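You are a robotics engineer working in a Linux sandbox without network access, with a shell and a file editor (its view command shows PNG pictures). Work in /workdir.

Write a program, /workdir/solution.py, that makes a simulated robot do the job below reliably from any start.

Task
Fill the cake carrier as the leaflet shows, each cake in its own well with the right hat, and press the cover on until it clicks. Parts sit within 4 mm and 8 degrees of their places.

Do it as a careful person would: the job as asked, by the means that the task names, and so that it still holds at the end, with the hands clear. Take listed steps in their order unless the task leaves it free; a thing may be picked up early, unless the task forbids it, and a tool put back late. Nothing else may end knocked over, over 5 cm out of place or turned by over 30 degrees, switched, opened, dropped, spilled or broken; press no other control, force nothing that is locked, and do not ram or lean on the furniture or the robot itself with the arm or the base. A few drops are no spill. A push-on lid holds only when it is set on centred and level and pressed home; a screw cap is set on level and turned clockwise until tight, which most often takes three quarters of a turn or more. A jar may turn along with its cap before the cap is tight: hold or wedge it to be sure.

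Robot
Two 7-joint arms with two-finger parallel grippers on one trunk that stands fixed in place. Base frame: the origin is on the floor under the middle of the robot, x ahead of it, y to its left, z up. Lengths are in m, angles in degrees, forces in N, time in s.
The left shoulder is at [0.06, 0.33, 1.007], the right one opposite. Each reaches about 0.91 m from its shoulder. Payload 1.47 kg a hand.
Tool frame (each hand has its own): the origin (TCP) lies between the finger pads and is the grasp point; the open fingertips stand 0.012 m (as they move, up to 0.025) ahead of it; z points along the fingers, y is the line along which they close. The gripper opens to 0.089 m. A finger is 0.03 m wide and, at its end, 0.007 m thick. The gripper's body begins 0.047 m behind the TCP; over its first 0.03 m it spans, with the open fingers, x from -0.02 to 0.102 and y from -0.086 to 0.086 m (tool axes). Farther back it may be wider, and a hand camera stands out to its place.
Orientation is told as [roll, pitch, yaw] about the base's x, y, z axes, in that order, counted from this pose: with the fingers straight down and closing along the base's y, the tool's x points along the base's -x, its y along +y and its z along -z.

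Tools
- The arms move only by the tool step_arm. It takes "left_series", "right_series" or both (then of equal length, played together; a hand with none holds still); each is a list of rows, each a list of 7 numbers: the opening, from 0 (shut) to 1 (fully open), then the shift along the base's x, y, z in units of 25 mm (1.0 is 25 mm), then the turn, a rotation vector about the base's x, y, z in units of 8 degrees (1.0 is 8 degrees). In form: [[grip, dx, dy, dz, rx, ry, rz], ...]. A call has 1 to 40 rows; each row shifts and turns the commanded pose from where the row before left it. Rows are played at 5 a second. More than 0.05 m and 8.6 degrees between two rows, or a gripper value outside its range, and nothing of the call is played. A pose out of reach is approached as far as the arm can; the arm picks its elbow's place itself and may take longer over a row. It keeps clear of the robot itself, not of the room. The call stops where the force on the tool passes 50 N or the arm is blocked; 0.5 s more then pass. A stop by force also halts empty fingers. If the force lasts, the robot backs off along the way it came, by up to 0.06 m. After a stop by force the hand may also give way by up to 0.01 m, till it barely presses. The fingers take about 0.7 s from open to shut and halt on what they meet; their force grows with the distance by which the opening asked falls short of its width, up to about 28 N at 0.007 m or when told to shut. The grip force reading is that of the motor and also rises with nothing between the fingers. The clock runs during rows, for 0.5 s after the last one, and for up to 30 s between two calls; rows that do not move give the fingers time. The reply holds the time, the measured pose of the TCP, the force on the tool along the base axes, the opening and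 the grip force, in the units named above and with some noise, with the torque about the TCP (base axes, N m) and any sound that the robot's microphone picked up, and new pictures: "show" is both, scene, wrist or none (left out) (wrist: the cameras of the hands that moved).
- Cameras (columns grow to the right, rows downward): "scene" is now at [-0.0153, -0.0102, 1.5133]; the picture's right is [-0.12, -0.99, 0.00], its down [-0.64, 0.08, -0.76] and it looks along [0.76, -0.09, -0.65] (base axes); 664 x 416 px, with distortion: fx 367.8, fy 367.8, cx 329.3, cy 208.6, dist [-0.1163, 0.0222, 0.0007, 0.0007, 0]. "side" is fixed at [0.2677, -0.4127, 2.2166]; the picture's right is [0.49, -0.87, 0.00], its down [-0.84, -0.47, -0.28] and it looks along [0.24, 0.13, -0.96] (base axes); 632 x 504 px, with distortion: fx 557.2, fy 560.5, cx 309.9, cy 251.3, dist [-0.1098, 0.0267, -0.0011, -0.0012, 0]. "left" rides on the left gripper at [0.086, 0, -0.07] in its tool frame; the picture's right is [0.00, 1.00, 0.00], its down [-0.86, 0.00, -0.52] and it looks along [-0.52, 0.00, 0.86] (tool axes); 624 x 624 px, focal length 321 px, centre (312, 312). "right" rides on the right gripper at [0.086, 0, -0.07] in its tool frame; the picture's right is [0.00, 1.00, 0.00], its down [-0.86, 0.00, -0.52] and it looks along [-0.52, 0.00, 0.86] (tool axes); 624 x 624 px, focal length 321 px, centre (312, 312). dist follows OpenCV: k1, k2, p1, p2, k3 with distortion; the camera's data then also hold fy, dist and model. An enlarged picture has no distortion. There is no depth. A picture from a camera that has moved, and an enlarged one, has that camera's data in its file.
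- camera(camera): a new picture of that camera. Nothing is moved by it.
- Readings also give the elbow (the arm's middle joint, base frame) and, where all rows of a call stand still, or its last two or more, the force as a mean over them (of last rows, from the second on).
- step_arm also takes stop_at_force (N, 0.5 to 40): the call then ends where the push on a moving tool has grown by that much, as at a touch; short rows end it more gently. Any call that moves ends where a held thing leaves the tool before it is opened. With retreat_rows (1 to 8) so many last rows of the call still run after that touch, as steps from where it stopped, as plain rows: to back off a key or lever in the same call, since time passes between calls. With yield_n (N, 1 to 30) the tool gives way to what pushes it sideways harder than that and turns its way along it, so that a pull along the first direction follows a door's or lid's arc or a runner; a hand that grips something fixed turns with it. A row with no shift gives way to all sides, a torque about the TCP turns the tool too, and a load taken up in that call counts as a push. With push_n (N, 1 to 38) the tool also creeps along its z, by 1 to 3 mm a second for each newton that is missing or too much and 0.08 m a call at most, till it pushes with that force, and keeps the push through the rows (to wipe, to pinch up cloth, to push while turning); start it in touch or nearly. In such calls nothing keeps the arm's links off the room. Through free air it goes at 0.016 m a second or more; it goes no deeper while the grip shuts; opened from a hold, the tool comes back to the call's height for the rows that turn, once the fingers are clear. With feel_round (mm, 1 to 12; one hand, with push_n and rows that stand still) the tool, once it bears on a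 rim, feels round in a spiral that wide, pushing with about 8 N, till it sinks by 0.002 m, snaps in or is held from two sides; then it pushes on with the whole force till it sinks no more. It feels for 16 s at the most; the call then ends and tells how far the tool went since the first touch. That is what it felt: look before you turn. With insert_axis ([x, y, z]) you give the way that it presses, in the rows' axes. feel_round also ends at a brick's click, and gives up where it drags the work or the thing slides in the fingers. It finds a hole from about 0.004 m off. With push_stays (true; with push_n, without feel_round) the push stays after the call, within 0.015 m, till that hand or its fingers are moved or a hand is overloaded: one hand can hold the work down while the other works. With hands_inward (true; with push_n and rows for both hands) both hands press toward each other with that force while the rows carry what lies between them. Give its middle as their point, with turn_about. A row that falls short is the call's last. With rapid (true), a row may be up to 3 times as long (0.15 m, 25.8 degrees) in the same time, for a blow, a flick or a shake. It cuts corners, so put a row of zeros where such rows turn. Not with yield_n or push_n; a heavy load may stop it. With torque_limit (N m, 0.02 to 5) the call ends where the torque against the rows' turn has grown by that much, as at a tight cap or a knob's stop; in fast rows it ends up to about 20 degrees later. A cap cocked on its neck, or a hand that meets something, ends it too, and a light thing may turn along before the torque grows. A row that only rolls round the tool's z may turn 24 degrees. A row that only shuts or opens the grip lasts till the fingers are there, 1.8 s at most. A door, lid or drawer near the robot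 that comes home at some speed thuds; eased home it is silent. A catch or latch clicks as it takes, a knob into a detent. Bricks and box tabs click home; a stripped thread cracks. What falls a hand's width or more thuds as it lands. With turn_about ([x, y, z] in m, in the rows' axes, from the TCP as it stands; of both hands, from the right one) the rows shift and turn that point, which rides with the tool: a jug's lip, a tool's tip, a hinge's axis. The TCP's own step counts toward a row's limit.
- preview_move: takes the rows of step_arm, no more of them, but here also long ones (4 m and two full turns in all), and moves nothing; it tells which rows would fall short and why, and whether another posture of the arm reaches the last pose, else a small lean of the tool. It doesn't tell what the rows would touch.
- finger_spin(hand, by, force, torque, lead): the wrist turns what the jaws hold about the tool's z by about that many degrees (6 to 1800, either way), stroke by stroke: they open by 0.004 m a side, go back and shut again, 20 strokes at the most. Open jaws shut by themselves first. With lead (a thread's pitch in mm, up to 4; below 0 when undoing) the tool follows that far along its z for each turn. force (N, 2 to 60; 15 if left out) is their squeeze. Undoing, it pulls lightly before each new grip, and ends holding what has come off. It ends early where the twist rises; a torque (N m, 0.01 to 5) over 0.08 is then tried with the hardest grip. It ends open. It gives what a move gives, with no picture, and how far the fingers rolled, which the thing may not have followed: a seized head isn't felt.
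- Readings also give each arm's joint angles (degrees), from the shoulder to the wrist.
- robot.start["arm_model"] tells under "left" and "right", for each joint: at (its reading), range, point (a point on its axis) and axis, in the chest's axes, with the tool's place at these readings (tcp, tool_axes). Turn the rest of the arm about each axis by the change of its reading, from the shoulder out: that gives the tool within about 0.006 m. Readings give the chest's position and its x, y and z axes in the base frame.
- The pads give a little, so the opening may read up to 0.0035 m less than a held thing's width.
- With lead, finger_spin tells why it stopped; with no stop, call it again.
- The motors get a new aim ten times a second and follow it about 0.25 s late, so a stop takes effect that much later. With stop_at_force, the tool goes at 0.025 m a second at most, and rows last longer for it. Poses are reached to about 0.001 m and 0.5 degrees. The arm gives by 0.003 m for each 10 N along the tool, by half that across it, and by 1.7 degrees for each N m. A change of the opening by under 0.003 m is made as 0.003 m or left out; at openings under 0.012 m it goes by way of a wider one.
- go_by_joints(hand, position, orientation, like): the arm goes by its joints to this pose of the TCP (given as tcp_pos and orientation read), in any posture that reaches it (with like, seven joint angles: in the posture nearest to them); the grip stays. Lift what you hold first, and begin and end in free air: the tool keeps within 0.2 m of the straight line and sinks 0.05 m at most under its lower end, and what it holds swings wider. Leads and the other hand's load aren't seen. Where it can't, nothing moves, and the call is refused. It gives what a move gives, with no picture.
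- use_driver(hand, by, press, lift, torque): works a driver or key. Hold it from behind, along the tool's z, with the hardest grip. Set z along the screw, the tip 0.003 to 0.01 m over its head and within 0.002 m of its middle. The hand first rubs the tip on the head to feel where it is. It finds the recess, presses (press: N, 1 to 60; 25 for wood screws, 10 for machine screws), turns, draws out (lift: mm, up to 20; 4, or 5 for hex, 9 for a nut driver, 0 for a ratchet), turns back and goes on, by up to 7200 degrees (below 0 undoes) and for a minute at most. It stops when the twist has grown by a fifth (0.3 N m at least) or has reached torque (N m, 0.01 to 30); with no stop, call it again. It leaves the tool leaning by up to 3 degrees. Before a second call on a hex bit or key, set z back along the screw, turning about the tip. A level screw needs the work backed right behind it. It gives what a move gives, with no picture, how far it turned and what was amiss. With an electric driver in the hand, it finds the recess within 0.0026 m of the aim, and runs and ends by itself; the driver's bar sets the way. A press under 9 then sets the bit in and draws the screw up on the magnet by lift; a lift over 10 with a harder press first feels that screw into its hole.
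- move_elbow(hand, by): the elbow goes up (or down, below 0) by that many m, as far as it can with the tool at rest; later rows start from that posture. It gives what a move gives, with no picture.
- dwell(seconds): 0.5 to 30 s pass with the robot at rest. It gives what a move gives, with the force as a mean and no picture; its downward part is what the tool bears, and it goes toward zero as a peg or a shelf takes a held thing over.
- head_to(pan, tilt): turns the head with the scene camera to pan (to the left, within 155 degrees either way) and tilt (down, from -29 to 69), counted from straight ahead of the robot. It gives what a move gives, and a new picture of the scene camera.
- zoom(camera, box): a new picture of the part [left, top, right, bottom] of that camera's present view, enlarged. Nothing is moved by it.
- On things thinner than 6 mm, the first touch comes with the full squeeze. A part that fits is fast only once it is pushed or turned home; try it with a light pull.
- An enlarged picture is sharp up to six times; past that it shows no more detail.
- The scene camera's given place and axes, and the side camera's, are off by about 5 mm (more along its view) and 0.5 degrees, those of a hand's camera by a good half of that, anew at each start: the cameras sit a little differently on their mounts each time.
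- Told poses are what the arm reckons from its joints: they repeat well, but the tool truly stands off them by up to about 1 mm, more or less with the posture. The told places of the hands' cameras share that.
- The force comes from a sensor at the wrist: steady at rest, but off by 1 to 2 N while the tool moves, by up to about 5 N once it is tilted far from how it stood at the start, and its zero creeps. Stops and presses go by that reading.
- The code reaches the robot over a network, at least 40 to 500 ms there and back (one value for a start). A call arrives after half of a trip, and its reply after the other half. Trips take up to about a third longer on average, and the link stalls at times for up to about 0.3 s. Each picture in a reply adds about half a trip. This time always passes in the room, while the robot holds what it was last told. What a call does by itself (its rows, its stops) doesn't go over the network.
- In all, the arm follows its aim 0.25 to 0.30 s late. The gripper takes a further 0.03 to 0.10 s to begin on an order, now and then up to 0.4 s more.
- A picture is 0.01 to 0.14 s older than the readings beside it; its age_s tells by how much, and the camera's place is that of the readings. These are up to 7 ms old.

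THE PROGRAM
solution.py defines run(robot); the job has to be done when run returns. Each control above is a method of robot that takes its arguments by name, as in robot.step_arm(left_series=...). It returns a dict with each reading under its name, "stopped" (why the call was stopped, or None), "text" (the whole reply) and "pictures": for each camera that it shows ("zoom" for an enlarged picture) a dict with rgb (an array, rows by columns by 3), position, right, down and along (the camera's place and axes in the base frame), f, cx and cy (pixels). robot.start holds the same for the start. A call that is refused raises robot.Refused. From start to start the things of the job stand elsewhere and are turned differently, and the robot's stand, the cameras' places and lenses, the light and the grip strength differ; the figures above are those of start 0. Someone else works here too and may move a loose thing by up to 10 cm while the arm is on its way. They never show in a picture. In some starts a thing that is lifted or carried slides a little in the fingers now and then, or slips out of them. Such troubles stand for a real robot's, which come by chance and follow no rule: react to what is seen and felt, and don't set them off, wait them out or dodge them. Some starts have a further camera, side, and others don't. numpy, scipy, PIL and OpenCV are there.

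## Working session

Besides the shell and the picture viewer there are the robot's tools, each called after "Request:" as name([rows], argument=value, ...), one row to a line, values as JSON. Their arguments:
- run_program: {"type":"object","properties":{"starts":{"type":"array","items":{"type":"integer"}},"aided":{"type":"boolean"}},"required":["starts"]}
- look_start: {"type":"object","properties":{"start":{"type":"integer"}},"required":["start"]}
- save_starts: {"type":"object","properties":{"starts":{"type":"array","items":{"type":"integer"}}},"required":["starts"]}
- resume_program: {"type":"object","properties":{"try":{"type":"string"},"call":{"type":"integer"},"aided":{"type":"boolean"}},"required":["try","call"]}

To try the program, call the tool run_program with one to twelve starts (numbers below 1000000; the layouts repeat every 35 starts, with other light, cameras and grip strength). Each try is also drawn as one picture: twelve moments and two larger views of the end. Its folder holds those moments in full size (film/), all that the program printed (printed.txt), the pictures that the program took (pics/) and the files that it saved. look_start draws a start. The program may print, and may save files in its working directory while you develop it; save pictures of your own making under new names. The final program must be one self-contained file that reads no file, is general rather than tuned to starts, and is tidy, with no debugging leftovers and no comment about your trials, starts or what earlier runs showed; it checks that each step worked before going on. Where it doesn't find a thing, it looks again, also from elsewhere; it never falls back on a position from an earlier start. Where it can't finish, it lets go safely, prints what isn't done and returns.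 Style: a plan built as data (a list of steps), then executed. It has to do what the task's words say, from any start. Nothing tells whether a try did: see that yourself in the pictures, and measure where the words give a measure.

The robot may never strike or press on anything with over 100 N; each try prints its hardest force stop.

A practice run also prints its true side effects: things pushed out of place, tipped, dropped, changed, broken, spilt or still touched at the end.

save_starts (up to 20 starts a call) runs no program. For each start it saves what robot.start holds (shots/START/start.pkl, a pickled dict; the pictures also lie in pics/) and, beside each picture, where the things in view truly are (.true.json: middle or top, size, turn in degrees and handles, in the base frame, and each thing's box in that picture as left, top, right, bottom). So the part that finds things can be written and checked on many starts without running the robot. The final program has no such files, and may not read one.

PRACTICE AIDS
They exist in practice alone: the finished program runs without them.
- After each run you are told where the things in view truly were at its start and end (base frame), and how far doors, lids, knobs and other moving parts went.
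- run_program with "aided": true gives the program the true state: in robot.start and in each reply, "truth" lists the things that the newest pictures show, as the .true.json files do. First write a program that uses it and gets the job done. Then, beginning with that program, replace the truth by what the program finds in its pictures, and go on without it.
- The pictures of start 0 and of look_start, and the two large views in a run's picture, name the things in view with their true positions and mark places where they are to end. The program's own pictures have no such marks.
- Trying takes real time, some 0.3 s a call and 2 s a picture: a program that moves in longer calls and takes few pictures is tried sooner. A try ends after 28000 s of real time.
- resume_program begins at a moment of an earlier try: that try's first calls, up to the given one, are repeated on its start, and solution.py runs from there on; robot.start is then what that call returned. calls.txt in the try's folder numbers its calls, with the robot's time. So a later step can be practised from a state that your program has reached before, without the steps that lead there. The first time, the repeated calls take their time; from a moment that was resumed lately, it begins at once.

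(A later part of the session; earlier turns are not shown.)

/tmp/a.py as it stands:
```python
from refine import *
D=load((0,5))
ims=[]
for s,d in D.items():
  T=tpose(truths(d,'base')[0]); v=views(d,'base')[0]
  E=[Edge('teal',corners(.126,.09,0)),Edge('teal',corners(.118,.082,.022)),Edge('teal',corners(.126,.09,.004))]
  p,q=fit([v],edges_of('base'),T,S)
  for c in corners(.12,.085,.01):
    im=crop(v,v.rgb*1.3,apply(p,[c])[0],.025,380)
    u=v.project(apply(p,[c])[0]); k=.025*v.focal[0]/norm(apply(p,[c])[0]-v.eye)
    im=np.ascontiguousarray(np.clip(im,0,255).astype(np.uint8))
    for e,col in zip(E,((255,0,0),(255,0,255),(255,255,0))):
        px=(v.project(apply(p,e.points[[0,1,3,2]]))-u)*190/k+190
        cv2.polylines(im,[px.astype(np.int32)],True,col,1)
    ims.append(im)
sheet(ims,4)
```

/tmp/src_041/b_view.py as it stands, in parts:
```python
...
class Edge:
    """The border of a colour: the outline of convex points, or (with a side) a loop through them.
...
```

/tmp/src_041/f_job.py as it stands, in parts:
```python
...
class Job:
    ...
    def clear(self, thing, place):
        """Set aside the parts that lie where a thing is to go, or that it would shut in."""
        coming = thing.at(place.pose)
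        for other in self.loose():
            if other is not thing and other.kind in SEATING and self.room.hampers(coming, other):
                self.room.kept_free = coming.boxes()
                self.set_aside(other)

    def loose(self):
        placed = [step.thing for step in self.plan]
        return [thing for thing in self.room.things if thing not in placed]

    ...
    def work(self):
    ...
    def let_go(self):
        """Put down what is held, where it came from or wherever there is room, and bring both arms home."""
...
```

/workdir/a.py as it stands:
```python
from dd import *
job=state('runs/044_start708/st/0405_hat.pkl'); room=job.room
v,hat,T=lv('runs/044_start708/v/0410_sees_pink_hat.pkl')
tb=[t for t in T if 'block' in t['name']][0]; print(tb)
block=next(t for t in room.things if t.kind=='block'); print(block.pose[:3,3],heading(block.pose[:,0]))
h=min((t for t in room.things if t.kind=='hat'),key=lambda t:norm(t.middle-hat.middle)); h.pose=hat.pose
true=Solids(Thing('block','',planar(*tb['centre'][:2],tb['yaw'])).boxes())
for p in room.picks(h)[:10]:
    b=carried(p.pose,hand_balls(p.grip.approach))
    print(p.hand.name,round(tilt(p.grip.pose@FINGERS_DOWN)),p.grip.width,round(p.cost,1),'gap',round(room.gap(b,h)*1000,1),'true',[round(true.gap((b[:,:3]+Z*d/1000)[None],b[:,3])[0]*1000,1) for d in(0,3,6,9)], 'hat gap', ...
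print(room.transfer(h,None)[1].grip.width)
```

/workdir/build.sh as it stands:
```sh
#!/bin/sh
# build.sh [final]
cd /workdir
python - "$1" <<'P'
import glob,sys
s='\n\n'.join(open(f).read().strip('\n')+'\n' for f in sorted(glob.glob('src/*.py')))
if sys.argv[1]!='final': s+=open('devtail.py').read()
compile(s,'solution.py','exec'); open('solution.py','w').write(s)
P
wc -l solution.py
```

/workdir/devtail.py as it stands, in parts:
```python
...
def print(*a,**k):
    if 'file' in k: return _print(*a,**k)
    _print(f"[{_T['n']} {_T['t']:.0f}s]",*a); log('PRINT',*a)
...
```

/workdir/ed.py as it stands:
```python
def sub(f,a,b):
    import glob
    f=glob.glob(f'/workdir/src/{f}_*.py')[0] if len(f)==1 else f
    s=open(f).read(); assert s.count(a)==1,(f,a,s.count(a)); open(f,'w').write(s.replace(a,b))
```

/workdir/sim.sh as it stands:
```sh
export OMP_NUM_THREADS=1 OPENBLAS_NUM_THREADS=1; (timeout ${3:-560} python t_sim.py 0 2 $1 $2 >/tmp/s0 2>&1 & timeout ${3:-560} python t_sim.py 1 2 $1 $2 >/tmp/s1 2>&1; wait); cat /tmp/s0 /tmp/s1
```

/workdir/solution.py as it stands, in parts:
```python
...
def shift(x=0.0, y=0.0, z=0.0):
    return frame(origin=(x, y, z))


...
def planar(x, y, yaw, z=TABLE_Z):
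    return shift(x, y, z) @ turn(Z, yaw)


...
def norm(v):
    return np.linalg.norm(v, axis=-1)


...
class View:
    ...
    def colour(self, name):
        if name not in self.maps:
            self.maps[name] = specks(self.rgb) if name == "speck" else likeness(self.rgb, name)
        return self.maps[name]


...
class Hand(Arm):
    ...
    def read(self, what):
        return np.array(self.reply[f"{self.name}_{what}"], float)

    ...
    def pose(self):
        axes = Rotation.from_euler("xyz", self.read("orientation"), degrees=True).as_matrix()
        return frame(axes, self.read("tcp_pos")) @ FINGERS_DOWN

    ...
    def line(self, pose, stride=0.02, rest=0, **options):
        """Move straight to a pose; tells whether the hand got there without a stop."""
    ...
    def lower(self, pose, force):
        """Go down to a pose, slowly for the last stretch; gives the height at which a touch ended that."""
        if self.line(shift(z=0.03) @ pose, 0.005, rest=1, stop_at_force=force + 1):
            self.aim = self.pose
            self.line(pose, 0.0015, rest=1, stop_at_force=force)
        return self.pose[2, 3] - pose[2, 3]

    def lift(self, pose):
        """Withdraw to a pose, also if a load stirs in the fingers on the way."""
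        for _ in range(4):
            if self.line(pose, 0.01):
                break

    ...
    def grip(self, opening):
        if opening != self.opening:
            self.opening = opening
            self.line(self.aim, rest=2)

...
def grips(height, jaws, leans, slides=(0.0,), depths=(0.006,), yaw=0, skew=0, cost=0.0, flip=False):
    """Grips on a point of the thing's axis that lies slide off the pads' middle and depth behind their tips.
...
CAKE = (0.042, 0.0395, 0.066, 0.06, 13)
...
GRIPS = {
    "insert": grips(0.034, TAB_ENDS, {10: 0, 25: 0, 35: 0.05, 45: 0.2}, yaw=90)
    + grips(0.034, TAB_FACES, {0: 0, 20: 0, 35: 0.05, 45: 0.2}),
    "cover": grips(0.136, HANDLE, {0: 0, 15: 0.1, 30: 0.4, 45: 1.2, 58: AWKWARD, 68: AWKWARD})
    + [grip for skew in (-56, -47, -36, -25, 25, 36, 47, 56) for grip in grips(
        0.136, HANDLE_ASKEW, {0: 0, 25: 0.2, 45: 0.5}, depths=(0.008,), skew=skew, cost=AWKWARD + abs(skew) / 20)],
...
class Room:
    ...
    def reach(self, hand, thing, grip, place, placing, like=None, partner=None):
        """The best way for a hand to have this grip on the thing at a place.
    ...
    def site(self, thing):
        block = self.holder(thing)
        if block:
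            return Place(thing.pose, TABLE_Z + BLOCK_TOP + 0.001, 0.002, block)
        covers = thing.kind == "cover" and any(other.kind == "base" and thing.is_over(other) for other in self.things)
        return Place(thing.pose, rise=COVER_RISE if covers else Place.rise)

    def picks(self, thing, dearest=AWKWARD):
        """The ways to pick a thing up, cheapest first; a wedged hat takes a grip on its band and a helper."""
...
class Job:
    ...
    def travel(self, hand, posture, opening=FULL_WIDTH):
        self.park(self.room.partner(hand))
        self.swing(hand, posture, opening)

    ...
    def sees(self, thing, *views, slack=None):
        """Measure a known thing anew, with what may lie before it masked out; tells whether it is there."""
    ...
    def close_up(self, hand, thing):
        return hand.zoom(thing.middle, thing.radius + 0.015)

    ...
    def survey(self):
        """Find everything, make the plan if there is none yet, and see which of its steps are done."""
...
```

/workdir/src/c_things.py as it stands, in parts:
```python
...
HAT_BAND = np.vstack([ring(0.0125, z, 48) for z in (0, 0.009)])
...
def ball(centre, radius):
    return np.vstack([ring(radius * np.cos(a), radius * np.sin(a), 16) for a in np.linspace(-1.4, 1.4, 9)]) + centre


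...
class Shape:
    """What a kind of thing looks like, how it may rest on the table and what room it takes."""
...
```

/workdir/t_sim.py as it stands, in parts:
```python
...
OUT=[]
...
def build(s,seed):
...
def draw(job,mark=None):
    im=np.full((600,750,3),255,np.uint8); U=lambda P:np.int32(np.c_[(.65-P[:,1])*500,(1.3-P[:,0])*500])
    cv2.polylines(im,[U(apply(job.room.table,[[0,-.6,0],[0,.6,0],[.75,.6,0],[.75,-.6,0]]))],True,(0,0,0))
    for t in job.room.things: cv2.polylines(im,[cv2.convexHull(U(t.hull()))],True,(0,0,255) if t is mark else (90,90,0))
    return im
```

Request:
run_program(starts=[708], aided=true)

```text
start 708: the program ran to its end; ended at 409 s after 167 calls; force stops 0; side effects: none; picture: runs/049_start708/film.png
truly, at the start (base frame, m): teal carrier base middle [0.599, -0.162, 0.751], turned 157.0 degrees; white six well insert middle [0.735, 0.137, 0.761], turned -87.0 degrees; lemon bite cake middle [0.579, 0.175, 0.767], turned -92.0 degrees; blue hat pick middle [0.634, -0.391, 0.751], turned 94.0 degrees; red velvet bite cake middle [0.526, 0.363, 0.763], turned -70.0 degrees; green hat pick middle [0.58, -0.546, 0.751], turned -55.0 degrees; chocolate bite cake middle [0.63, 0.323, 0.765], turned -6.0 degrees; pink hat pick middle [0.452, -0.377, 0.75], turned -136.0 degrees; chocolate bite cake middle [0.576, 0.087, 0.767], turned -92.0 degrees; pink hat pick middle [0.581, -0.352, 0.751], turned 112.0 degrees; red velvet bite cake middle [0.494, 0.09, 0.767], turned -92.0 degrees; green hat pick middle [0.413, -0.398, 0.75], turned 117.0 degrees; lemon bite cake middle [0.483, 0.191, 0.767], turned -12.0 degrees; blue hat pick middle [0.545, -0.288, 0.75], turned 28.0 degrees; clear carrier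 cover middle [0.852, -0.465, 0.811], turned 7.0 degrees; small baking sheet middle [0.538, 0.176, 0.742], turned -92.0 degrees
truly, at the end (base frame, m): teal carrier base middle [0.599, -0.162, 0.751], turned 157.0 degrees; white six well insert middle [0.735, 0.137, 0.761], turned -87.0 degrees; lemon bite cake middle [0.579, 0.175, 0.767], turned -92.0 degrees; blue hat pick middle [0.634, -0.391, 0.751], turned 94.0 degrees; red velvet bite cake middle [0.526, 0.363, 0.763], turned -70.0 degrees; green hat pick middle [0.58, -0.546, 0.751], turned -55.0 degrees; chocolate bite cake middle [0.63, 0.323, 0.765], turned -6.0 degrees; pink hat pick middle [0.452, -0.377, 0.75], turned -136.0 degrees; chocolate bite cake middle [0.576, 0.087, 0.767], turned -92.0 degrees; pink hat pick middle [0.581, -0.352, 0.751], turned 112.0 degrees; red velvet bite cake middle [0.494, 0.09, 0.767], turned -92.0 degrees; green hat pick middle [0.413, -0.398, 0.75], turned 117.0 degrees; lemon bite cake middle [0.483, 0.191, 0.767], turned -12.0 degrees; blue hat pick middle [0.545, -0.288, 0.75], turned 28.0 degrees; clear carrier cover middle [0.852, -0.465, 0.811], turned 7.0 degrees; pick block middle [0.484, -0.445, 0.752], turned -93.0 degrees
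[80 190s] 90 3.3:-12.8 5.3:-12.8 6.5:-12.8 7.3:-12.2 10.5:-6.0 14.2:-6.0 32.2:-6.1 38.1:-5.8? 42.9:-3.5
[97 232s] 70 5.2:-8.2 7.7:-7.1 11.0:-4.8 20.1:-4.3 32.1:-4.4
[114 274s] 50 4.8:-5.1 8.2:-4.9 10.8:-5.0 20.0:-4.5 31.9:-4.6
[125 302s] 25 4.9:-3.7 11.6:-3.4 31.1:-3.5
[136 331s] 0 5.0:-4.8 10.7:-5.0 32.5:-4.8
[150 368s] 110 4.9:-8.1 7.7:-6.8 11.5:-4.5 19.9:-4.5
[164 402s] 130 4.9:-5.0 8.1:-4.9 11.1:-4.7 19.8:-4.5
calls 167 sim 409s real 255s cpu 23s mem 311
```

```bash
cd /workdir && ./build.sh final
```

```text
1948 solution.py
```

```bash
cd /workdir && sh sim.sh 0 1 > /tmp/sim_old0.txt; python - <<'E'
from ed import sub
sub('d','''    side = np.array(tips + pads + shanks + [
''','''    rib = [(x, half + 0.012, tip - 0.009, 0.002) for x in (-0.005, 0.005)]
    rib += [(0, half + 0.007, tip - back, 0.007) for back in (0.018, 0.03)]
    side = np.array(tips + pads + shanks + rib + [
''')
sub('c','return Shape([Edge("teal", hull)], [','return Shape([Edge("teal", hull)] * 2, [')
sub('c','''    edges += [Edge(colour, cone, 0, np.vstack([flank, flank]), -0.15), Edge("white", ball(Z * 0.0439, 0.0041)),
              Edge("gold", HAT_BAND, 0, -Z, 0.4)]
''','''    edges += [Edge(colour, cone, 0, np.vstack([flank, flank]), -0.15),
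              Edge("white", ball(Z * 0.0439, 0.0041), 0, Z, -0.966), Edge("gold", HAT_BAND, 0, -Z, 0.4)]
''')
E
sh sim.sh 0 1 > /tmp/sim_new0.txt; diff <(sed 's/ [0-9]*s$//' /tmp/sim_old0.txt) <(sed 's/ [0-9]*s$//' /tmp/sim_new0.txt); cat /tmp/sim_new0.txt
```

```text
10,11c10,11
< 0 6 ok r60!> l25 r10 r10 r10 l10 l10 l10 r105> l66 r66 r60 r15 r92> l66 r66 r66 r15
< 0 8 ok l25 r10 r25 r10 l10 l10 l10 r105> r66 r105> r66 r66 r66 l105> l66 r92> r66 r30
---
> 0 6 ok r60!> l25 r25 r10 r10 l10 l10 l10 r105> l66 r66 r60 r15 r92> l66 r66 r66 r15
> 0 8 ok l25 r10 r25 r10 l10 l10 l10 r92> r66 r105> r66 r66 r66 l105> l66 r105> r66 r30
0 0 ok l25 l35 r10 r10 l10 l10 l10 r66 r105> r66 r72 r120> r66 r120> r66 r66 r30 25s
0 2 ok r20 r10 r25 r10 l10 l10 l10 r92> r66 r105> r66 r105> r66 r105> r66 r105> r66 r105> l66 r0 31s
0 5 ok l25 r25 r25 r10 l25 l10 l10 r66 r120> l66 r66 l66 r105> r66 r105> r66 r68!> r30 30s
0 7 ok l10 l10 l10 l10 l10 l10 l10 l120> l66 r66 l92> l66 r105> l66 r66 r105> l66 r30 23s
0 9 ok l35 r25 l35 r10 l10 l10 l10 l92> l66 r66 r66 r120> l66 r66 r105P> r66 r15 20s
0 12 ok l10 l25 l10 l10 l10 l10 l10 r66 r66 r66 l66 r66 r105> r66 r45 26s
0 14 ok l25 l25 r10 l10 l10 l10 l10 r66 r66 r92> r66 r105P> l66 r105> l66 r92> r66 r45 27s
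0 1 ok l10 l25 r10 r10 l10 l10 l10 r72 r120> l66 r66 r66 r105> r66 r105> r66 r0 26s
0 3 ok l25 r10 r10 r25 l10 l10 l10 r66 r66 r105> l66 r92P> r66 r92> l66 r66 r15 23s
0 6 ok r60!> l25 r25 r10 r10 l10 l10 l10 r105> l66 r66 r60 r15 r92> l66 r66 r66 r15 27s
0 8 ok l25 r10 r25 r10 l10 l10 l10 r92> r66 r105> r66 r66 r66 l105> l66 r105> r66 r30 37s
0 11 ok l25> l20 r25 l35 r10 l10 l10 l10 r66 r66 l92> l66 r105P> r66 r105> l66 r66 r25!> r15 27s
0 13 ok r35 r10 r10 r10 l10 l10 l10 r120> l66 r66 r66 r66 r105> r66 r92P> r66 r0 25s
0 18 ok l10 l10 r10 l10 l10 l10 r25 r66 r66 r66 l66 r105> l66 r105> r66 r0 25s
```

```bash
cd /workdir && cat t_state.py && python t_state.py runs/044_start708/st/0405_hat.pkl; cat t_around.py
```

```text
from t_sim import *
import dd
def ideal(f):
    j=state(f); j.__class__=IJ
    for h in j.hands.values():
        q=h.q; h.__class__=IH; h.job=j; h.go(q)
    for t in j.room.things:
        b=j.room.holder(t)
        if b: t.wedged=norm((apply(b.pose,BLOCK_HOLES)-t.pose[:3,3])[:,:2]).min()>.0016
    return j
if __name__=='__main__':
  for f in sys.argv[1:]:
    job=ideal(f); t0=time.time(); OUT.clear()
    w=Room.clearing
    def wp(s,*a):
        t=time.time(); r=w(s,*a); print('clearing',r[0],r[1] and (r[1].pose[:3,3],heading(r[1].pose[:,0])),time.time()-t); return r
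    Room.clearing=wp
    try: job.work(); job.let_go(); res='ok'
    except Trouble as e: res='FAIL '+str(e)
    Room.clearing=w
    print(f,res,' '.join(OUT),f'{time.time()-t0:.0f}s')
runs/044_start708/st/0405_hat.pkl ok r105P> l66 r92> r66 r30 7s
from t_state import *
part=int(sys.argv[1]); kind=sys.argv[2]; N=int(sys.argv[3])
for d in sorted(glob.glob('runs/037_start*'))[part::2]:
    f=sorted(glob.glob(d+f'/st/*_{kind}.pkl'))[-1]
    for seed in range(N):
        job=ideal(f); R=np.random.default_rng(seed+int(d.split('start')[1])*100); OUT.clear()
        t=[x for x in job.loose() if x.kind==kind][0]; t.wedged=False
        while 1:
            l=R.uniform((-.2,-.16),(.2,.16)); c=apply(job.base.pose,[[*l,0]])[0]
            t.pose=planar(*c[:2],R.uniform(0,360))@(HAT_LYING if kind=='hat' else [np.eye(4),shift(0,0,.021)@turn(Y,81)][seed%2])
            if (np.abs(l)>(.126,.09)).any() and free(t,job.room.things,job.room.table,0): break
        p=t.pose; t0=time.time()
        try: job.work(); job.let_go(); res='ok'
        except Trouble as e: res='FAIL '+str(e)+f" {p[:3,3].round(3)} local {l.round(3)} hd {heading((inverse(job.base.pose)@p)[:,2]):.0f}"
        print(d[9:],seed,res,' '.join(OUT[:6]),f'{time.time()-t0:.0f}s',flush=True)
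```

```bash
cd /workdir && sh sim.sh 1 2 570 | cut -c1-170
```

```text
1 0 ok l25 r35 r10 r10 l25 l25 l10 r120> l66 r66 r66 l66 r92> r66 r92> r66 r67!> l45 27s
1 2 ok r20 r10 r10 r10 l10 l10 l10 r66 r66 r92> r66 r105P> r66 r105> r66 r92> r66 r0 26s
1 5 FAIL there is no way to take the insert[]  1s
1 7 ok l10 l10 l10 l10 l10 l10 l10 r66 r105> l66 r110C> l66 r30 r120> r66 r105> l66 r110C> l66 r30 27s
1 9 FAIL there is no way to take the green hat[] l25 r25 r10 l10 l10 l10 l10 r105> l66 r66 r105> l66 23s
1 12 FAIL there is no way to take the cover[] l25 l35 l25 l25 l10 l10 l10 r105P> l66 r92P> r66 r135P> l66 r92P> r66 26s
1 14 ok l25 l25 l10 l10 l10 l10 l10 r66 r92> r66 r135> l66 r92> r66 r110C> l66 r92> r66 r45 22s
2 0 ok l25 r60!> r10 l25 r10 l10 l10 l10 r66 r60!> r66 r66 r105> r66 r30 r92> l66 r66 r30 26s
2 2 ok r20 r10 r10 l10 l10 l10 l10 r66 r105> r66 r66 r66 r66 r92P> r66 r0 21s
2 5 ok l25> l35 r25 r35 r10 l35 l10 l10 r66 r66 r105> l66 r92> r66 r90!> l66 r120P> r66 r15 20s
2 7 ok l10 l10 l10 l10 l10 l10 l10 r66 r66 r135> l66 r92> r66 r105> l66 r105> r66 r50!> l0 25s
2 9 ok l20 r25 l25 r10 l10 l10 l10 r66 r120> l66 r66 r92P> l66 l92> l66 r92> r66 r25!> l30 26s
2 12 ok l10 l25 l10 l10 l10 l10 l10 r120P> l66 r66 r92> r66 r78> l66 r90!> r66 r105P> r66 r35!> l15 25s
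2 14 FAIL there is no way to take the green hat[] l25> l20 r105!> l45 r25 r10 r35 l10 l10 r105> l66 r92> l66 r120> l66 r45 r120P> l66 23s
1 1 ok l10 r10 l25 r10 l10 l10 l10 r66 r78> l66 r66 r92> r66 r105> l66 r105> r66 r0 28s
1 3 ok l20 r10 r25 r10 l35 l10 l10 r105> l66 r92> r66 r105> l66 r105> l66 r92> r66 r110C> r66 r30 27s
1 6 ok l25 r25 r10 r10 l10 l10 l10 r105> l66 r92> r66 r66 r120> l66 r92P> r66 r105> r66 r0 31s
1 8 ok l35 r25 r10 r10 r45 l10 l10 r66 r66 r66 r92> r66 r66 r105> r66 r30 32s
1 11 ok l25 l10 l10 l10 l10 l10 l10 r78> r66 r66 r92> r66 r92> l66 r120> r66 r120> l66 r35!> r15 25s
1 13 ok r25 r10 r10 r10 l10 l10 l10 r66 r66 r66 r105> r66 r120> r66 r66 r0 24s
1 18 ok l10 l10 l10 r10 l10 l10 l10 r66 r66 r66 r105> r66 r92P> r66 r66 r0 23s
2 1 ok l10 r10 l10 l10 l10 l10 l10 r66 r105> l66 r120> r66 r92P> l66 r66 r92> l66 r15 27s
2 3 ok l25 r10 r10 r10 l25 l10 l10 r105> l66 r66 r66 r15 r92> r66 r105> r66 r66 r15 33s
2 6 ok l20 r10 r25 r10 r35 l10 l10 r92> r66 r66 r66 r120> l66 r66 r78> l66 r0 23s
2 8 ok l25 r25 r10 r10 l25 l10 l10 r105> r66 r66 r105> r66 r105> r66 r66 r120> r66 r68!> r0 31s
2 11 ok l25 l25 r10 l25 l10 l10 l10 r135> l66 r92> l66 r66 r120P> l66 r120!> r92> r66 r105> l66 r15 24s
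2 13 ok r25 r10 r10 r10 r35 l10 l10 r66 r66 r92> r66 r92> l66 r105> r66 r105> r66 r0 28s
2 18 ok l10 l10 l10 r10 l10 l10 l10 l92> l66 r66 r66 r66 r92> r66 r92P> l66 r0 27s
```

```bash
cd /workdir && python a.py | sed 's/np.float64//g'; cat > b.py <<'E'
from t_sim import *
import dd
new=dd.hand_balls
def old(w):
    b=new(w); n=(len(b)-13)//2; k=np.ones(len(b),bool); k[14:18]=False; k[n+14:n+18]=False; return b[k]
for seed,s in((1,9),(2,14)):
  for f in (old,new):
    dd.hand_balls=f
    job=build(s,seed); OUT.clear()
    try: job.work(); job.let_go(); res='ok'
    except Trouble as e:
        res='FAIL '+str(e); th=[t for t in job.loose() if t.colour=='green'][0]
        cv2.imwrite(f'/tmp/f{s}.png',draw(job,th)); print(th.middle)
    print(seed,s,f is new,res,' '.join(OUT))
E
python b.py
```

```text
{'name': 'pick block', 'centre': [0.484, -0.445, 0.752], 'size': [0.28, 0.05, 0.024], 'yaw': -93.0, 'tilt': 0, 'foot_top_z': [0.74, 0.764]}
[ 0.4834 -0.443   0.74  ] 87.37315874800589
right 92 0.003 4.0 gap 2.2 true [(3.2), (3.5), (3.5), (4.1)] hat gap -2.4
right 92 0.003 4.4 gap 2.2 true [(3.2), (3.5), (3.5), (4.1)] hat gap -2.4
right 105 0.003 4.6 gap 1.9 true [(2.6), (3.8), (3.8), (4.8)] hat gap -2.7
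right 105 0.003 4.6 gap 3.1 true [(4.4), (4.4), (4.8), (6.4)] hat gap -2.7
right 105 0.003 4.9 gap 1.6 true [(2.7), (2.9), (2.9), (3.6)] hat gap -2.8
right 105 0.003 4.9 gap 1.6 true [(2.7), (2.9), (2.9), (3.6)] hat gap -2.8
right 92 0.003 5.1 gap 1.3 true [(2.6), (2.6), (2.6), (3.0)] hat gap -1.7
right 92 0.003 5.4 gap 1.7 true [(3.0), (3.0), (3.1), (4.4)] hat gap -1.7
right 120 0.003 5.5 gap 2.1 true [(3.5), (3.5), (3.6), (4.5)] hat gap -2.8
left 120 0.003 5.5 gap 1.8 true [(2.9), (4.4), (4.4), (4.4)] hat gap -2.8
0.003
[ 0.7728 -0.1105  0.753 ]
1 9 False FAIL there is no way to take the green hat l25 r25 r10 l10 l10 l10 l10 r105> l66 r66 r105> l66
[ 0.7728 -0.1105  0.753 ]
1 9 True FAIL there is no way to take the green hat l25 r25 r10 l10 l10 l10 l10 r105> l66 r66 r105> l66
[ 0.9348 -0.5708  0.753 ]
2 14 False FAIL there is no way to take the green hat l25> l20 r105!> l45 r25 r10 r35 l10 l10 r105> l66 r92> l66 r120> l66 r45 r120P> l66
[ 0.9348 -0.5708  0.753 ]
2 14 True FAIL there is no way to take the green hat l25> l20 r105!> l45 r25 r10 r35 l10 l10 r105> l66 r92> l66 r120> l66 r45 r120P> l66
```

```bash
cd /workdir && cat > exp6.py <<'E'

def _exp(robot):
    job=Job(robot); job.survey(); room=job.room; R=np.random.default_rng(1)
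    cakes=[t for t in job.loose() if t.kind=='cake']
    for i,th in enumerate(cakes):
        lean=(10,25)[(i+int(robot.start['left_tcp_pos'][0]*1e4))%2]
        GRIPS['cake']=grips(0.029,CAKE,{lean:0},(-0.002,),(0.006,))
        P=room.picks(th)
        if not P: continue
        r=P[0]; h=r.hand; job.travel(h,r.posture,r.grip.approach)
        if not job.sees(th,job.close_up(h,th)): continue
        c=th.middle; t=min((t for t in _T['truth'] if 'cake' in t['name']),key=lambda t:norm(c-t['centre'])); bottom=t['centre'][2]-.023
        ez=th.pose[2,3]-bottom; th.pose=planar(*th.pose[:2,3],0,bottom)
        f=room.reach(h,th,r.grip,room.site(th),False,r.pose)
        if f.cost==np.inf: continue
        h.line(shift(z=.08)@f.pose)
        if h.lower(f.pose,3)>.003: h.lift(shift(z=.08)@f.pose); continue
        ev=''; y=f.pose[:3,1]; x=np.cross(y,Z); bad=False
        for dz in (-3,-1.5,0,1.5,3,4.5,6):
            ev+=f' {dz}:'
            for k in range(5):
                h.opening=.066; h.line(h.aim,rest=2); h.line(shift(*(Z*dz+y*R.uniform(-1.5,1.5)+x*R.uniform(-1.5,1.5))/1000)@f.pose,rest=1)
                h.opening=CAKE[1]; ok=h.line(h.aim,rest=2); a=h.read('finger_force'); ok&=h.line(h.aim,rest=2); b=h.read('finger_force')
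                ev+='L' if not ok else 'x' if abs(a-b)>2.5 else '_' if b<1 else '.'
                if not ok: bad=True; break
            ev+=f'{b:.0f}'
            if bad: break
        print(th.colour[:3],lean,f'ez{ez*1000:.1f}',ev)
        h.grip(.066); h.lift(shift(z=.08)@f.pose)
    job.let_go()
_run=_exp
E
./build.sh && cat exp6.py >> solution.py
```

```text
2058 solution.py
```

Request:
run_program(starts=[711,700,7,2,12,6], aided=true)

```text
start 711: the program ran to its end; ended at 393 s after 243 calls; force stops 0; side effects: pc cake1 broken; pc cake3 broken; pc cake4 broken; pc cake5 broken; picture: runs/050_start711/film.png
truly, at the start (base frame, m): teal carrier base middle [0.715, -0.021, 0.751], turned -15.0 degrees; white six well insert middle [0.83, 0.293, 0.761], turned -89.0 degrees; lemon bite cake middle [0.622, 0.287, 0.767], turned -86.0 degrees; blue hat pick middle [0.527, -0.131, 0.751], turned -176.0 degrees; red velvet bite cake middle [0.527, 0.429, 0.765], turned -164.0 degrees; green hat pick middle [0.513, -0.344, 0.75], turned 154.0 degrees; chocolate bite cake middle [0.634, 0.377, 0.767], turned -19.0 degrees; pink hat pick middle [0.697, -0.185, 0.751], turned -83.0 degrees; chocolate bite cake middle [0.628, 0.2, 0.767], turned -86.0 degrees; pink hat pick middle [0.62, -0.586, 0.75], turned 179.0 degrees; red velvet bite cake middle [0.547, 0.193, 0.767], turned -86.0 degrees; green hat pick middle [0.552, 0.002, 0.75], turned -122.0 degrees; lemon bite cake middle [0.54, 0.281, 0.767], turned -86.0 degrees; blue hat pick middle [0.539, -0.359, 0.76], turned -105.0 degrees; clear carrier cover middle [0.769, -0.419, 0.811], turned -102.0 degrees; pick block middle [0.58, -0.323, 0.752], turned -90.0 degrees
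truly, at the end (base frame, m): teal carrier base middle [0.715, -0.021, 0.751], turned -15.0 degrees; white six well insert middle [0.83, 0.293, 0.761], turned -89.0 degrees; lemon bite cake middle [0.624, 0.289, 0.767], turned -86.0 degrees; blue hat pick middle [0.527, -0.131, 0.751], turned -176.0 degrees; red velvet bite cake middle [0.54, 0.431, 0.765], turned -147.0 degrees; green hat pick middle [0.513, -0.344, 0.75], turned 154.0 degrees; chocolate bite cake middle [0.636, 0.377, 0.767], turned -20.0 degrees; pink hat pick middle [0.697, -0.185, 0.751], turned -83.0 degrees; chocolate bite cake middle [0.631, 0.201, 0.767], turned -84.0 degrees; pink hat pick middle [0.62, -0.586, 0.75], turned 179.0 degrees; red velvet bite cake middle [0.548, 0.195, 0.767], turned -85.0 degrees; green hat pick middle [0.552, 0.002, 0.75], turned -122.0 degrees; lemon bite cake middle [0.544, 0.281, 0.767], turned -88.0 degrees; blue hat pick middle [0.539, -0.359, 0.76], turned -105.0 degrees; clear carrier cover middle [0.769, -0.419, 0.811], turned -102.0 degrees; pick block middle [0.58, -0.323, 0.752], turned -90.0 degrees
[71 127s] cho 10 ez0.5  -3:..xL9
[91 159s] cho 25 ez0.7  -3:..L10
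[111 190s] lem 10 ez0.9  -3:..L4
[151 251s] lem 25 ez0.5  -3:.....7 -1.5:..L7
[163 272s] red 10 ez0.5  -3:L7
[239 386s] red 25 ez1.6  -3:.....7 -1.5:.....7 0:.....7 1.5:.L2
calls 243 sim 392s real 466s cpu 22s mem 300

start 700: the program ran to its end; ended at 1191 s after 802 calls; force stops 0; side effects: none; picture: runs/050_start700/film.png
truly, at the start (base frame, m): teal carrier base middle [0.674, -0.088, 0.751], turned 93.0 degrees; white six well insert middle [0.775, 0.228, 0.761], turned -89.0 degrees; lemon bite cake middle [0.628, 0.232, 0.767], turned -88.0 degrees; blue hat pick middle [0.724, -0.506, 0.75], turned -86.0 degrees; red velvet bite cake middle [0.511, 0.326, 0.767], turned 150.0 degrees; green hat pick middle [0.701, -0.44, 0.75], turned -139.0 degrees; chocolate bite cake middle [0.609, 0.321, 0.767], turned 6.0 degrees; pink hat pick middle [0.544, -0.156, 0.75], turned 0.0 degrees; chocolate bite cake middle [0.611, 0.139, 0.767], turned -40.0 degrees; pink hat pick middle [0.543, -0.594, 0.751], turned 126.0 degrees; red velvet bite cake middle [0.502, 0.13, 0.765], turned -94.0 degrees; green hat pick middle [0.804, -0.297, 0.751], turned -169.0 degrees; lemon bite cake middle [0.531, 0.241, 0.767], turned 4.0 degrees; blue hat pick middle [0.694, -0.239, 0.751], turned -4.0 degrees; clear carrier cover middle [0.86, -0.425, 0.811], turned -162.0 degrees; pick block middle [0.596, -0.377, 0.752], turned -87.0 degrees
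truly, at the end (base frame, m): teal carrier base middle [0.674, -0.088, 0.751], turned 93.0 degrees; white six well insert middle [0.775, 0.228, 0.761], turned -89.0 degrees; lemon bite cake middle [0.619, 0.253, 0.767], turned -88.0 degrees; blue hat pick middle [0.724, -0.506, 0.75], turned -86.0 degrees; red velvet bite cake middle [0.535, 0.326, 0.767], turned 156.0 degrees; green hat pick middle [0.701, -0.44, 0.75], turned -139.0 degrees; chocolate bite cake middle [0.633, 0.322, 0.767], turned 4.0 degrees; pink hat pick middle [0.544, -0.156, 0.75], turned 0.0 degrees; chocolate bite cake middle [0.626, 0.135, 0.767], turned -43.0 degrees; pink hat pick middle [0.543, -0.594, 0.751], turned 126.0 degrees; red velvet bite cake middle [0.509, 0.135, 0.766], turned -108.0 degrees; green hat pick middle [0.804, -0.297, 0.751], turned -169.0 degrees; lemon bite cake middle [0.543, 0.236, 0.767], turned 2.0 degrees; blue hat pick middle [0.694, -0.239, 0.751], turned -4.0 degrees; clear carrier cover middle [0.86, -0.425, 0.811], turned -162.0 degrees; pick block middle [0.596, -0.377, 0.752], turned -87.0 degrees
[198 308s] lem 10 ez1.1  -3:.....9 -1.5:.....9 0:.....10 1.5:.....10 3:.....7 4.5:.....5 6:.....5
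[346 521s] red 25 ez0.7  -3:.....9 -1.5:.....9 0:.....9 1.5:.....8 3:.....6 4.5:.....6 6:_____0
[498 748s] red 10 ez0.9  -3:.....8 -1.5:.....8 0:.....9 1.5:.....8 3:.....9 4.5:.....6 6:.....4
[650 970s] cho 25 ez1.4  -3:.....9 -1.5:.....9 0:.....9 1.5:.....6 3:.....6 4.5:...__1 6:_____0
[798 1184s] cho 10 ez1.3  -3:.....9 -1.5:.....9 0:.....10 1.5:.....11 3:.....6 4.5:.....6 6:.....6
calls 802 sim 1191s real 1656s cpu 24s mem 302

start 7: the program ran to its end; ended at 1363 s after 712 calls; force stops 0; side effects: pc cake2 broken; picture: runs/050_start7/film.png
truly, at the start (base frame, m): teal carrier base middle [0.673, 0.038, 0.751], turned 25.0 degrees; white six well insert middle [0.744, 0.359, 0.761], turned -87.0 degrees; lemon bite cake middle [0.585, 0.352, 0.767], turned -78.0 degrees; blue hat pick middle [0.693, -0.17, 0.75], turned -174.0 degrees; red velvet bite cake middle [0.486, 0.421, 0.767], turned -78.0 degrees; green hat pick middle [0.661, -0.371, 0.75], turned 147.0 degrees; chocolate bite cake middle [0.599, 0.524, 0.763], turned 141.0 degrees; pink hat pick middle [0.53, -0.369, 0.751], turned 162.0 degrees; chocolate bite cake middle [0.577, 0.275, 0.767], turned -157.0 degrees; pink hat pick middle [0.591, -0.457, 0.75], turned 61.0 degrees; red velvet bite cake middle [0.507, 0.228, 0.767], turned 30.0 degrees; green hat pick middle [0.537, -0.153, 0.751], turned -22.0 degrees; lemon bite cake middle [0.505, 0.335, 0.767], turned -78.0 degrees; blue hat pick middle [0.676, -0.3, 0.751], turned -153.0 degrees; clear carrier cover middle [0.854, -0.273, 0.811], turned -8.0 degrees; pick block middle [0.604, -0.273, 0.752], turned -84.0 degrees
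truly, at the end (base frame, m): teal carrier base middle [0.673, 0.038, 0.751], turned 25.0 degrees; white six well insert middle [0.744, 0.359, 0.761], turned -87.0 degrees; lemon bite cake middle [0.585, 0.352, 0.767], turned -78.0 degrees; blue hat pick middle [0.693, -0.17, 0.75], turned -174.0 degrees; red velvet bite cake middle [0.539, 0.395, 0.767], turned -73.0 degrees; green hat pick middle [0.661, -0.371, 0.75], turned 147.0 degrees; chocolate bite cake middle [0.611, 0.531, 0.763], turned 142.0 degrees; pink hat pick middle [0.53, -0.369, 0.751], turned 162.0 degrees; chocolate bite cake middle [0.598, 0.283, 0.767], turned -157.0 degrees; pink hat pick middle [0.591, -0.457, 0.75], turned 61.0 degrees; red velvet bite cake middle [0.514, 0.239, 0.767], turned 38.0 degrees; green hat pick middle [0.537, -0.153, 0.751], turned -22.0 degrees; lemon bite cake middle [0.513, 0.334, 0.767], turned -67.0 degrees; blue hat pick middle [0.676, -0.3, 0.751], turned -153.0 degrees; clear carrier cover middle [0.854, -0.273, 0.811], turned -8.0 degrees; pick block middle [0.604, -0.273, 0.752], turned -84.0 degrees
[185 368s] cho 25 ez-0.3  -3:.....8 -1.5:.....8 0:.....8 1.5:.....6 3:.....6 4.5:.____0 6:_____0
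[289 567s] cho 10 ez0.4  -3:.....7 -1.5:.....8 0:.....8 1.5:.....5 3:...L2
[437 832s] red 25 ez-0.5  -3:_____0 -1.5:_____0 0:_____0 1.5:_____0 3:_____0 4.5:_____0 6:_____0
[577 1102s] red 10 ez-0.1  -3:.....8 -1.5:.....9 0:.....8 1.5:.....8 3:.....5 4.5:.x...4 6:.L3
[708 1355s] lem 10 ez-0.0  -3:.....8 -1.5:.....8 0:.....8 1.5:.....8 3:.....6 4.5:..L3
calls 712 sim 1363s real 1628s cpu 21s mem 302

start 2: the program ran to its end; ended at 1499 s after 869 calls; force stops 0; side effects: none; picture: runs/050_start2/film.png
truly, at the start (base frame, m): teal carrier base middle [0.582, -0.187, 0.751], turned -9.0 degrees; white six well insert middle [0.69, 0.099, 0.761], turned -93.0 degrees; lemon bite cake middle [0.537, 0.111, 0.767], turned -95.0 degrees; blue hat pick middle [0.455, -0.67, 0.75], turned 116.0 degrees; red velvet bite cake middle [0.524, 0.329, 0.763], turned -114.0 degrees; green hat pick middle [0.387, -0.433, 0.751], turned 108.0 degrees; chocolate bite cake middle [0.74, 0.267, 0.763], turned -161.0 degrees; pink hat pick middle [0.41, -0.331, 0.751], turned -171.0 degrees; chocolate bite cake middle [0.546, -0.013, 0.767], turned 3.0 degrees; pink hat pick middle [0.497, -0.357, 0.751], turned 175.0 degrees; red velvet bite cake middle [0.421, 0.045, 0.767], turned 15.0 degrees; green hat pick middle [0.77, -0.351, 0.75], turned -128.0 degrees; lemon bite cake middle [0.455, 0.117, 0.767], turned -95.0 degrees; blue hat pick middle [0.501, -0.562, 0.75], turned 81.0 degrees; clear carrier cover middle [0.675, -0.528, 0.811], turned -42.0 degrees; pick block middle [0.439, -0.464, 0.752], turned -95.0 degrees
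truly, at the end (base frame, m): teal carrier base middle [0.582, -0.187, 0.751], turned -9.0 degrees; white six well insert middle [0.69, 0.099, 0.761], turned -93.0 degrees; lemon bite cake middle [0.545, 0.125, 0.767], turned -93.0 degrees; blue hat pick middle [0.455, -0.67, 0.75], turned 116.0 degrees; red velvet bite cake middle [0.533, 0.33, 0.763], turned -112.0 degrees; green hat pick middle [0.387, -0.433, 0.751], turned 108.0 degrees; chocolate bite cake middle [0.758, 0.268, 0.763], turned -161.0 degrees; pink hat pick middle [0.41, -0.331, 0.751], turned -171.0 degrees; chocolate bite cake middle [0.554, -0.005, 0.767], turned 18.0 degrees; pink hat pick middle [0.497, -0.357, 0.751], turned 175.0 degrees; red velvet bite cake middle [0.426, 0.053, 0.767], turned 28.0 degrees; green hat pick middle [0.77, -0.351, 0.75], turned -128.0 degrees; lemon bite cake middle [0.466, 0.114, 0.767], turned -65.0 degrees; blue hat pick middle [0.501, -0.562, 0.75], turned 81.0 degrees; clear carrier cover middle [0.675, -0.528, 0.811], turned -42.0 degrees; pick block middle [0.439, -0.464, 0.752], turned -95.0 degrees
[189 337s] cho 10 ez1.6  -3:.....8 -1.5:.....8 0:.....8 1.5:.....8 3:.....6 4.5:.....5 6:.....4
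[341 593s] cho 25 ez0.6  -3:.....8 -1.5:.....8 0:.....8 1.5:.....10 3:.....5 4.5:.....5 6:.____0
[481 834s] lem 10 ez0.7  -3:.....8 -1.5:.....8 0:.....8 1.5:...x.5 3:.....6 4.5:.....5 6:..L1
[617 1067s] lem 25 ez2.2  -3:.....9 -1.5:.....8 0:.....8 1.5:.....8 3:.....6 4.5:.....6 6:L1
[721 1245s] red 10 ez0.9  -3:.....7 -1.5:.....8 0:.....8 1.5:.....8 3:...L6
[865 1491s] red 25 ez0.5  -3:.....9 -1.5:.....9 0:.....9 1.5:.....8 3:.....8 4.5:.....5 6:..L4
calls 869 sim 1499s real 1868s cpu 22s mem 306

start 12: the program ran to its end; ended at 1282 s after 873 calls; force stops 0; side effects: none; picture: runs/050_start12/film.png
truly, at the start (base frame, m): teal carrier base middle [0.689, 0.001, 0.751], turned -83.0 degrees; white six well insert middle [0.762, 0.345, 0.761], turned -91.0 degrees; lemon bite cake middle [0.6, 0.287, 0.767], turned -83.0 degrees; blue hat pick middle [0.524, 0.085, 0.751], turned -2.0 degrees; red velvet bite cake middle [0.484, 0.355, 0.767], turned -11.0 degrees; green hat pick middle [0.519, -0.173, 0.75], turned -169.0 degrees; chocolate bite cake middle [0.601, 0.418, 0.767], turned 16.0 degrees; pink hat pick middle [0.571, -0.129, 0.751], turned -101.0 degrees; chocolate bite cake middle [0.631, 0.183, 0.767], turned -107.0 degrees; pink hat pick middle [0.496, -0.008, 0.75], turned 63.0 degrees; red velvet bite cake middle [0.508, 0.181, 0.767], turned -15.0 degrees; green hat pick middle [0.885, 0.083, 0.75], turned -69.0 degrees; lemon bite cake middle [0.475, 0.261, 0.765], turned -5.0 degrees; blue hat pick middle [0.829, -0.128, 0.75], turned 119.0 degrees; clear carrier cover middle [0.822, -0.358, 0.811], turned 116.0 degrees; small baking sheet middle [0.559, 0.282, 0.742], turned -83.0 degrees
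truly, at the end (base frame, m): teal carrier base middle [0.689, 0.001, 0.751], turned -83.0 degrees; white six well insert middle [0.762, 0.345, 0.761], turned -91.0 degrees; lemon bite cake middle [0.609, 0.285, 0.767], turned -78.0 degrees; blue hat pick middle [0.524, 0.085, 0.751], turned -2.0 degrees; red velvet bite cake middle [0.505, 0.357, 0.767], turned -29.0 degrees; green hat pick middle [0.519, -0.173, 0.75], turned -169.0 degrees; chocolate bite cake middle [0.623, 0.422, 0.766], turned -9.0 degrees; pink hat pick middle [0.571, -0.129, 0.751], turned -101.0 degrees; chocolate bite cake middle [0.643, 0.178, 0.767], turned -88.0 degrees; pink hat pick middle [0.496, -0.008, 0.75], turned 63.0 degrees; red velvet bite cake middle [0.522, 0.178, 0.767], turned -33.0 degrees; green hat pick middle [0.885, 0.083, 0.75], turned -69.0 degrees; lemon bite cake middle [0.482, 0.26, 0.766], turned 13.0 degrees; blue hat pick middle [0.829, -0.128, 0.75], turned 119.0 degrees; clear carrier cover middle [0.822, -0.358, 0.811], turned 116.0 degrees; pick block middle [0.616, -0.31, 0.752], turned -83.0 degrees
[185 288s] lem 25 ez1.0  -3:.....7 -1.5:.....6 0:.....7 1.5:.....7 3:.....7 4.5:.....7 6:.....4
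[301 456s] lem 10 ez0.3  -3:.....7 -1.5:.....6 0:.....7 1.5:.....8 3:.....4 4.5:.L3
[429 640s] red 25 ez0.1  -3:.....6 -1.5:.....7 0:.....6 1.5:.....6 3:.....4 4.5:....L0
[577 851s] red 10 ez-0.2  -3:.....7 -1.5:.....6 0:.....6 1.5:.....8 3:.....5 4.5:.....4 6:.....4
[721 1062s] cho 25 ez0.8  -3:.....7 -1.5:.....6 0:.....6 1.5:.....8 3:.....5 4.5:.....5 6:...L1
[869 1274s] cho 10 ez0.2  -3:.....7 -1.5:.....7 0:.....7 1.5:.....7 3:.....5 4.5:.....4 6:.....4
calls 873 sim 1282s real 1805s cpu 19s mem 300

start 6: the program ran to its end; ended at 1278 s after 778 calls; force stops 0; side effects: pc cake4 broken; picture: runs/050_start6/film.png
truly, at the start (base frame, m): teal carrier base middle [0.625, -0.177, 0.751], turned -95.0 degrees; white six well insert middle [0.737, 0.141, 0.761], turned -93.0 degrees; lemon bite cake middle [0.604, 0.128, 0.767], turned -95.0 degrees; blue hat pick middle [0.509, -0.379, 0.78], turned -171.0 degrees; red velvet bite cake middle [0.504, 0.212, 0.767], turned -120.0 degrees; green hat pick middle [0.445, -0.615, 0.757], turned 158.0 degrees; chocolate bite cake middle [0.611, 0.215, 0.767], turned -95.0 degrees; pink hat pick middle [0.639, -0.701, 0.75], turned 155.0 degrees; chocolate bite cake middle [0.596, 0.04, 0.767], turned -95.0 degrees; pink hat pick middle [0.717, -0.277, 0.758], turned 107.0 degrees; red velvet bite cake middle [0.487, -0.035, 0.763], turned 102.0 degrees; green hat pick middle [0.418, -0.421, 0.751], turned -44.0 degrees; lemon bite cake middle [0.522, 0.135, 0.767], turned -95.0 degrees; blue hat pick middle [0.786, -0.38, 0.751], turned 60.0 degrees; clear carrier cover middle [0.647, -0.471, 0.811], turned -97.0 degrees; pick block middle [0.491, -0.451, 0.752], turned -101.0 degrees
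truly, at the end (base frame, m): teal carrier base middle [0.625, -0.177, 0.751], turned -95.0 degrees; white six well insert middle [0.737, 0.141, 0.761], turned -93.0 degrees; lemon bite cake middle [0.615, 0.123, 0.767], turned -98.0 degrees; blue hat pick middle [0.509, -0.379, 0.78], turned -171.0 degrees; red velvet bite cake middle [0.517, 0.203, 0.767], turned -142.0 degrees; green hat pick middle [0.445, -0.615, 0.757], turned 158.0 degrees; chocolate bite cake middle [0.624, 0.213, 0.767], turned -87.0 degrees; pink hat pick middle [0.639, -0.701, 0.75], turned 155.0 degrees; chocolate bite cake middle [0.613, 0.055, 0.767], turned -99.0 degrees; pink hat pick middle [0.717, -0.277, 0.758], turned 107.0 degrees; red velvet bite cake middle [0.496, -0.028, 0.763], turned 107.0 degrees; green hat pick middle [0.418, -0.421, 0.751], turned -44.0 degrees; lemon bite cake middle [0.521, 0.077, 0.767], turned -96.0 degrees; blue hat pick middle [0.786, -0.38, 0.751], turned 60.0 degrees; clear carrier cover middle [0.647, -0.471, 0.811], turned -97.0 degrees; pick block middle [0.491, -0.451, 0.752], turned -101.0 degrees
[153 276s] lem 10 ez0.6  -3:.....8 -1.5:.....9 0:.....9 1.5:.....8 3:....L6
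[305 504s] lem 25 ez0.7  -3:_____0 -1.5:_____0 0:_____0 1.5:_____0 3:_____0 4.5:_____0 6:_____0
[453 742s] red 10 ez0.8  -3:.....10 -1.5:.....9 0:.....9 1.5:.....9 3:.....6 4.5:.....5 6:...L3
[561 920s] red 25 ez0.6  -3:.....8 -1.5:.....8 0:.....8 1.5:.....9 3:...L3
[697 1141s] cho 10 ez0.6  -3:.....8 -1.5:.....9 0:.....9 1.5:.....8 3:.....6 4.5:.....5 6:L4
[773 1267s] cho 25 ez1.1  -3:.....10 -1.5:.....9 0:.....10 1.5:L0
calls 778 sim 1278s real 1591s cpu 25s mem 302
```

```bash
cd /workdir && cp /tmp/final_v1.py solution.py
```

```text
(no output)
```

```bash
cd /workdir && md5sum solution.py; grep -n '!' runs/050_start711/log.txt | cut -c1-230; sed -n 55,72p runs/050_start711/calls.txt | cut -c1-200; echo; sed -n 55,66p runs/050_start12/calls.txt | cut -c1-200; grep -h "hold True insert\|hold True cover" runs/044_start7*/log.txt runs/037*/log.txt | awk '{print $5,$(NF-1),$NF}' | tr '\n' ';'
```

```text
4278ba589cd244b3f8d8f711c788046e  solution.py
47:[70 126s]   ! step_arm stopped in row 3 (left hand): the held thing left the tool; the commanded pose is now the measured one [] [[-0.7, 0.0, 0.5], [0.6, 0.0, 0.7]]
48:[71 127s]   ! step_arm stopped in row 3 (left hand): the held thing left the tool; the commanded pose is now the measured one [] [[-0.8, 0.0, 0.4], [0.7, 0.2, 0.7]]
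52:[90 158s]   ! step_arm stopped in row 3 (left hand): the held thing left the tool; the commanded pose is now the measured one [] [[-0.5, 0.7, 0.2], [0.9, 0.0, 0.6]]
53:[91 159s]   ! step_arm stopped in row 3 (left hand): the held thing left the tool; the commanded pose is now the measured one [] [[-0.6, 0.1, 0.5], [1.1, 0.0, 0.7]]
57:[111 190s]   ! step_arm stopped in row 3 (left hand): the held thing left the tool; the commanded pose is now the measured one [] [[-0.6, -0.4, 0.2], [0.8, 0.2, 0.6]]
61:[150 250s]   ! step_arm stopped in row 3 (left hand): the held thing left the tool; the commanded pose is now the measured one [] [[-0.4, -0.3, 0.7], [0.6, 0.4, 0.9]]
62:[151 251s]   ! step_arm stopped in row 3 (left hand): the held thing left the tool; the commanded pose is now the measured one [] [[-0.6, -0.2, 0.2], [0.8, 0.4, 0.8]]
66:[163 272s]   ! step_arm stopped in row 3 (left hand): the held thing left the tool; the commanded pose is now the measured one [] [[-0.2, -0.2, 0.6], [0.8, 0.6, 0.7]]
71:[239 386s]   ! step_arm stopped in row 2 (left hand): the held thing left the tool; the commanded pose is now the measured one [] [[-0.5, 0.0, -0.1], [0.8, 0.8, 1.1]]
55 104.6 s step_arm
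56 105.8 s step_arm
57 106.8 s step_arm
58 108.7 s step_arm
59 109.9 s step_arm
60 111.5 s step_arm
61 112.5 s step_arm
62 114.7 s step_arm
63 115.9 s step_arm
64 117.3 s step_arm
65 118.3 s step_arm
66 120.3 s step_arm
67 121.5 s step_arm
68 122.9 s step_arm
69 123.9 s step_arm
70 125.8 s step_arm
71 127.0 s step_arm
72 128.5 s step_arm

55 99.8 s step_arm
56 102.0 s step_arm
57 103.2 s step_arm
58 104.8 s step_arm
59 105.9 s step_arm
60 107.3 s step_arm
61 108.5 s step_arm
62 110.2 s step_arm
63 111.2 s step_arm
64 113.2 s step_arm
65 114.4 s step_arm
66 115.8 s step_arm
insert 0.0601 27.8;insert 0.0601 27.6;insert 0.0601 27.4;insert 0.0601 27.8;insert 0.0099 27.9;insert 0.0099 27.9;insert 0.0601 27.9;cover 0.0161 28.0;insert 0.0101 27.6;cover 0.016 27.8;insert 0.06 28.0;insert 0.0099 27.7;cover 0.0203 28.0;cover 0.016 28.4;insert 0.01 27.6;cover 0.016 27.7;insert 0.0601 27.9;cover 0.016 27.9;insert 0.0598 27.7;insert 0.0601 27.8;cover 0.016 28.1;insert 0.0601 27.8;cover 0.0158 28.2;insert 0.0101 27.6;cover 0.0158 28.1;insert 0.06 27.8;cover 0.0159 28.4;insert 0.0601 28.0;cover 0.0158 27.8;cover 0.0158 27.4;insert 0.0601 27.5;cover 0.0161 28.2;
```

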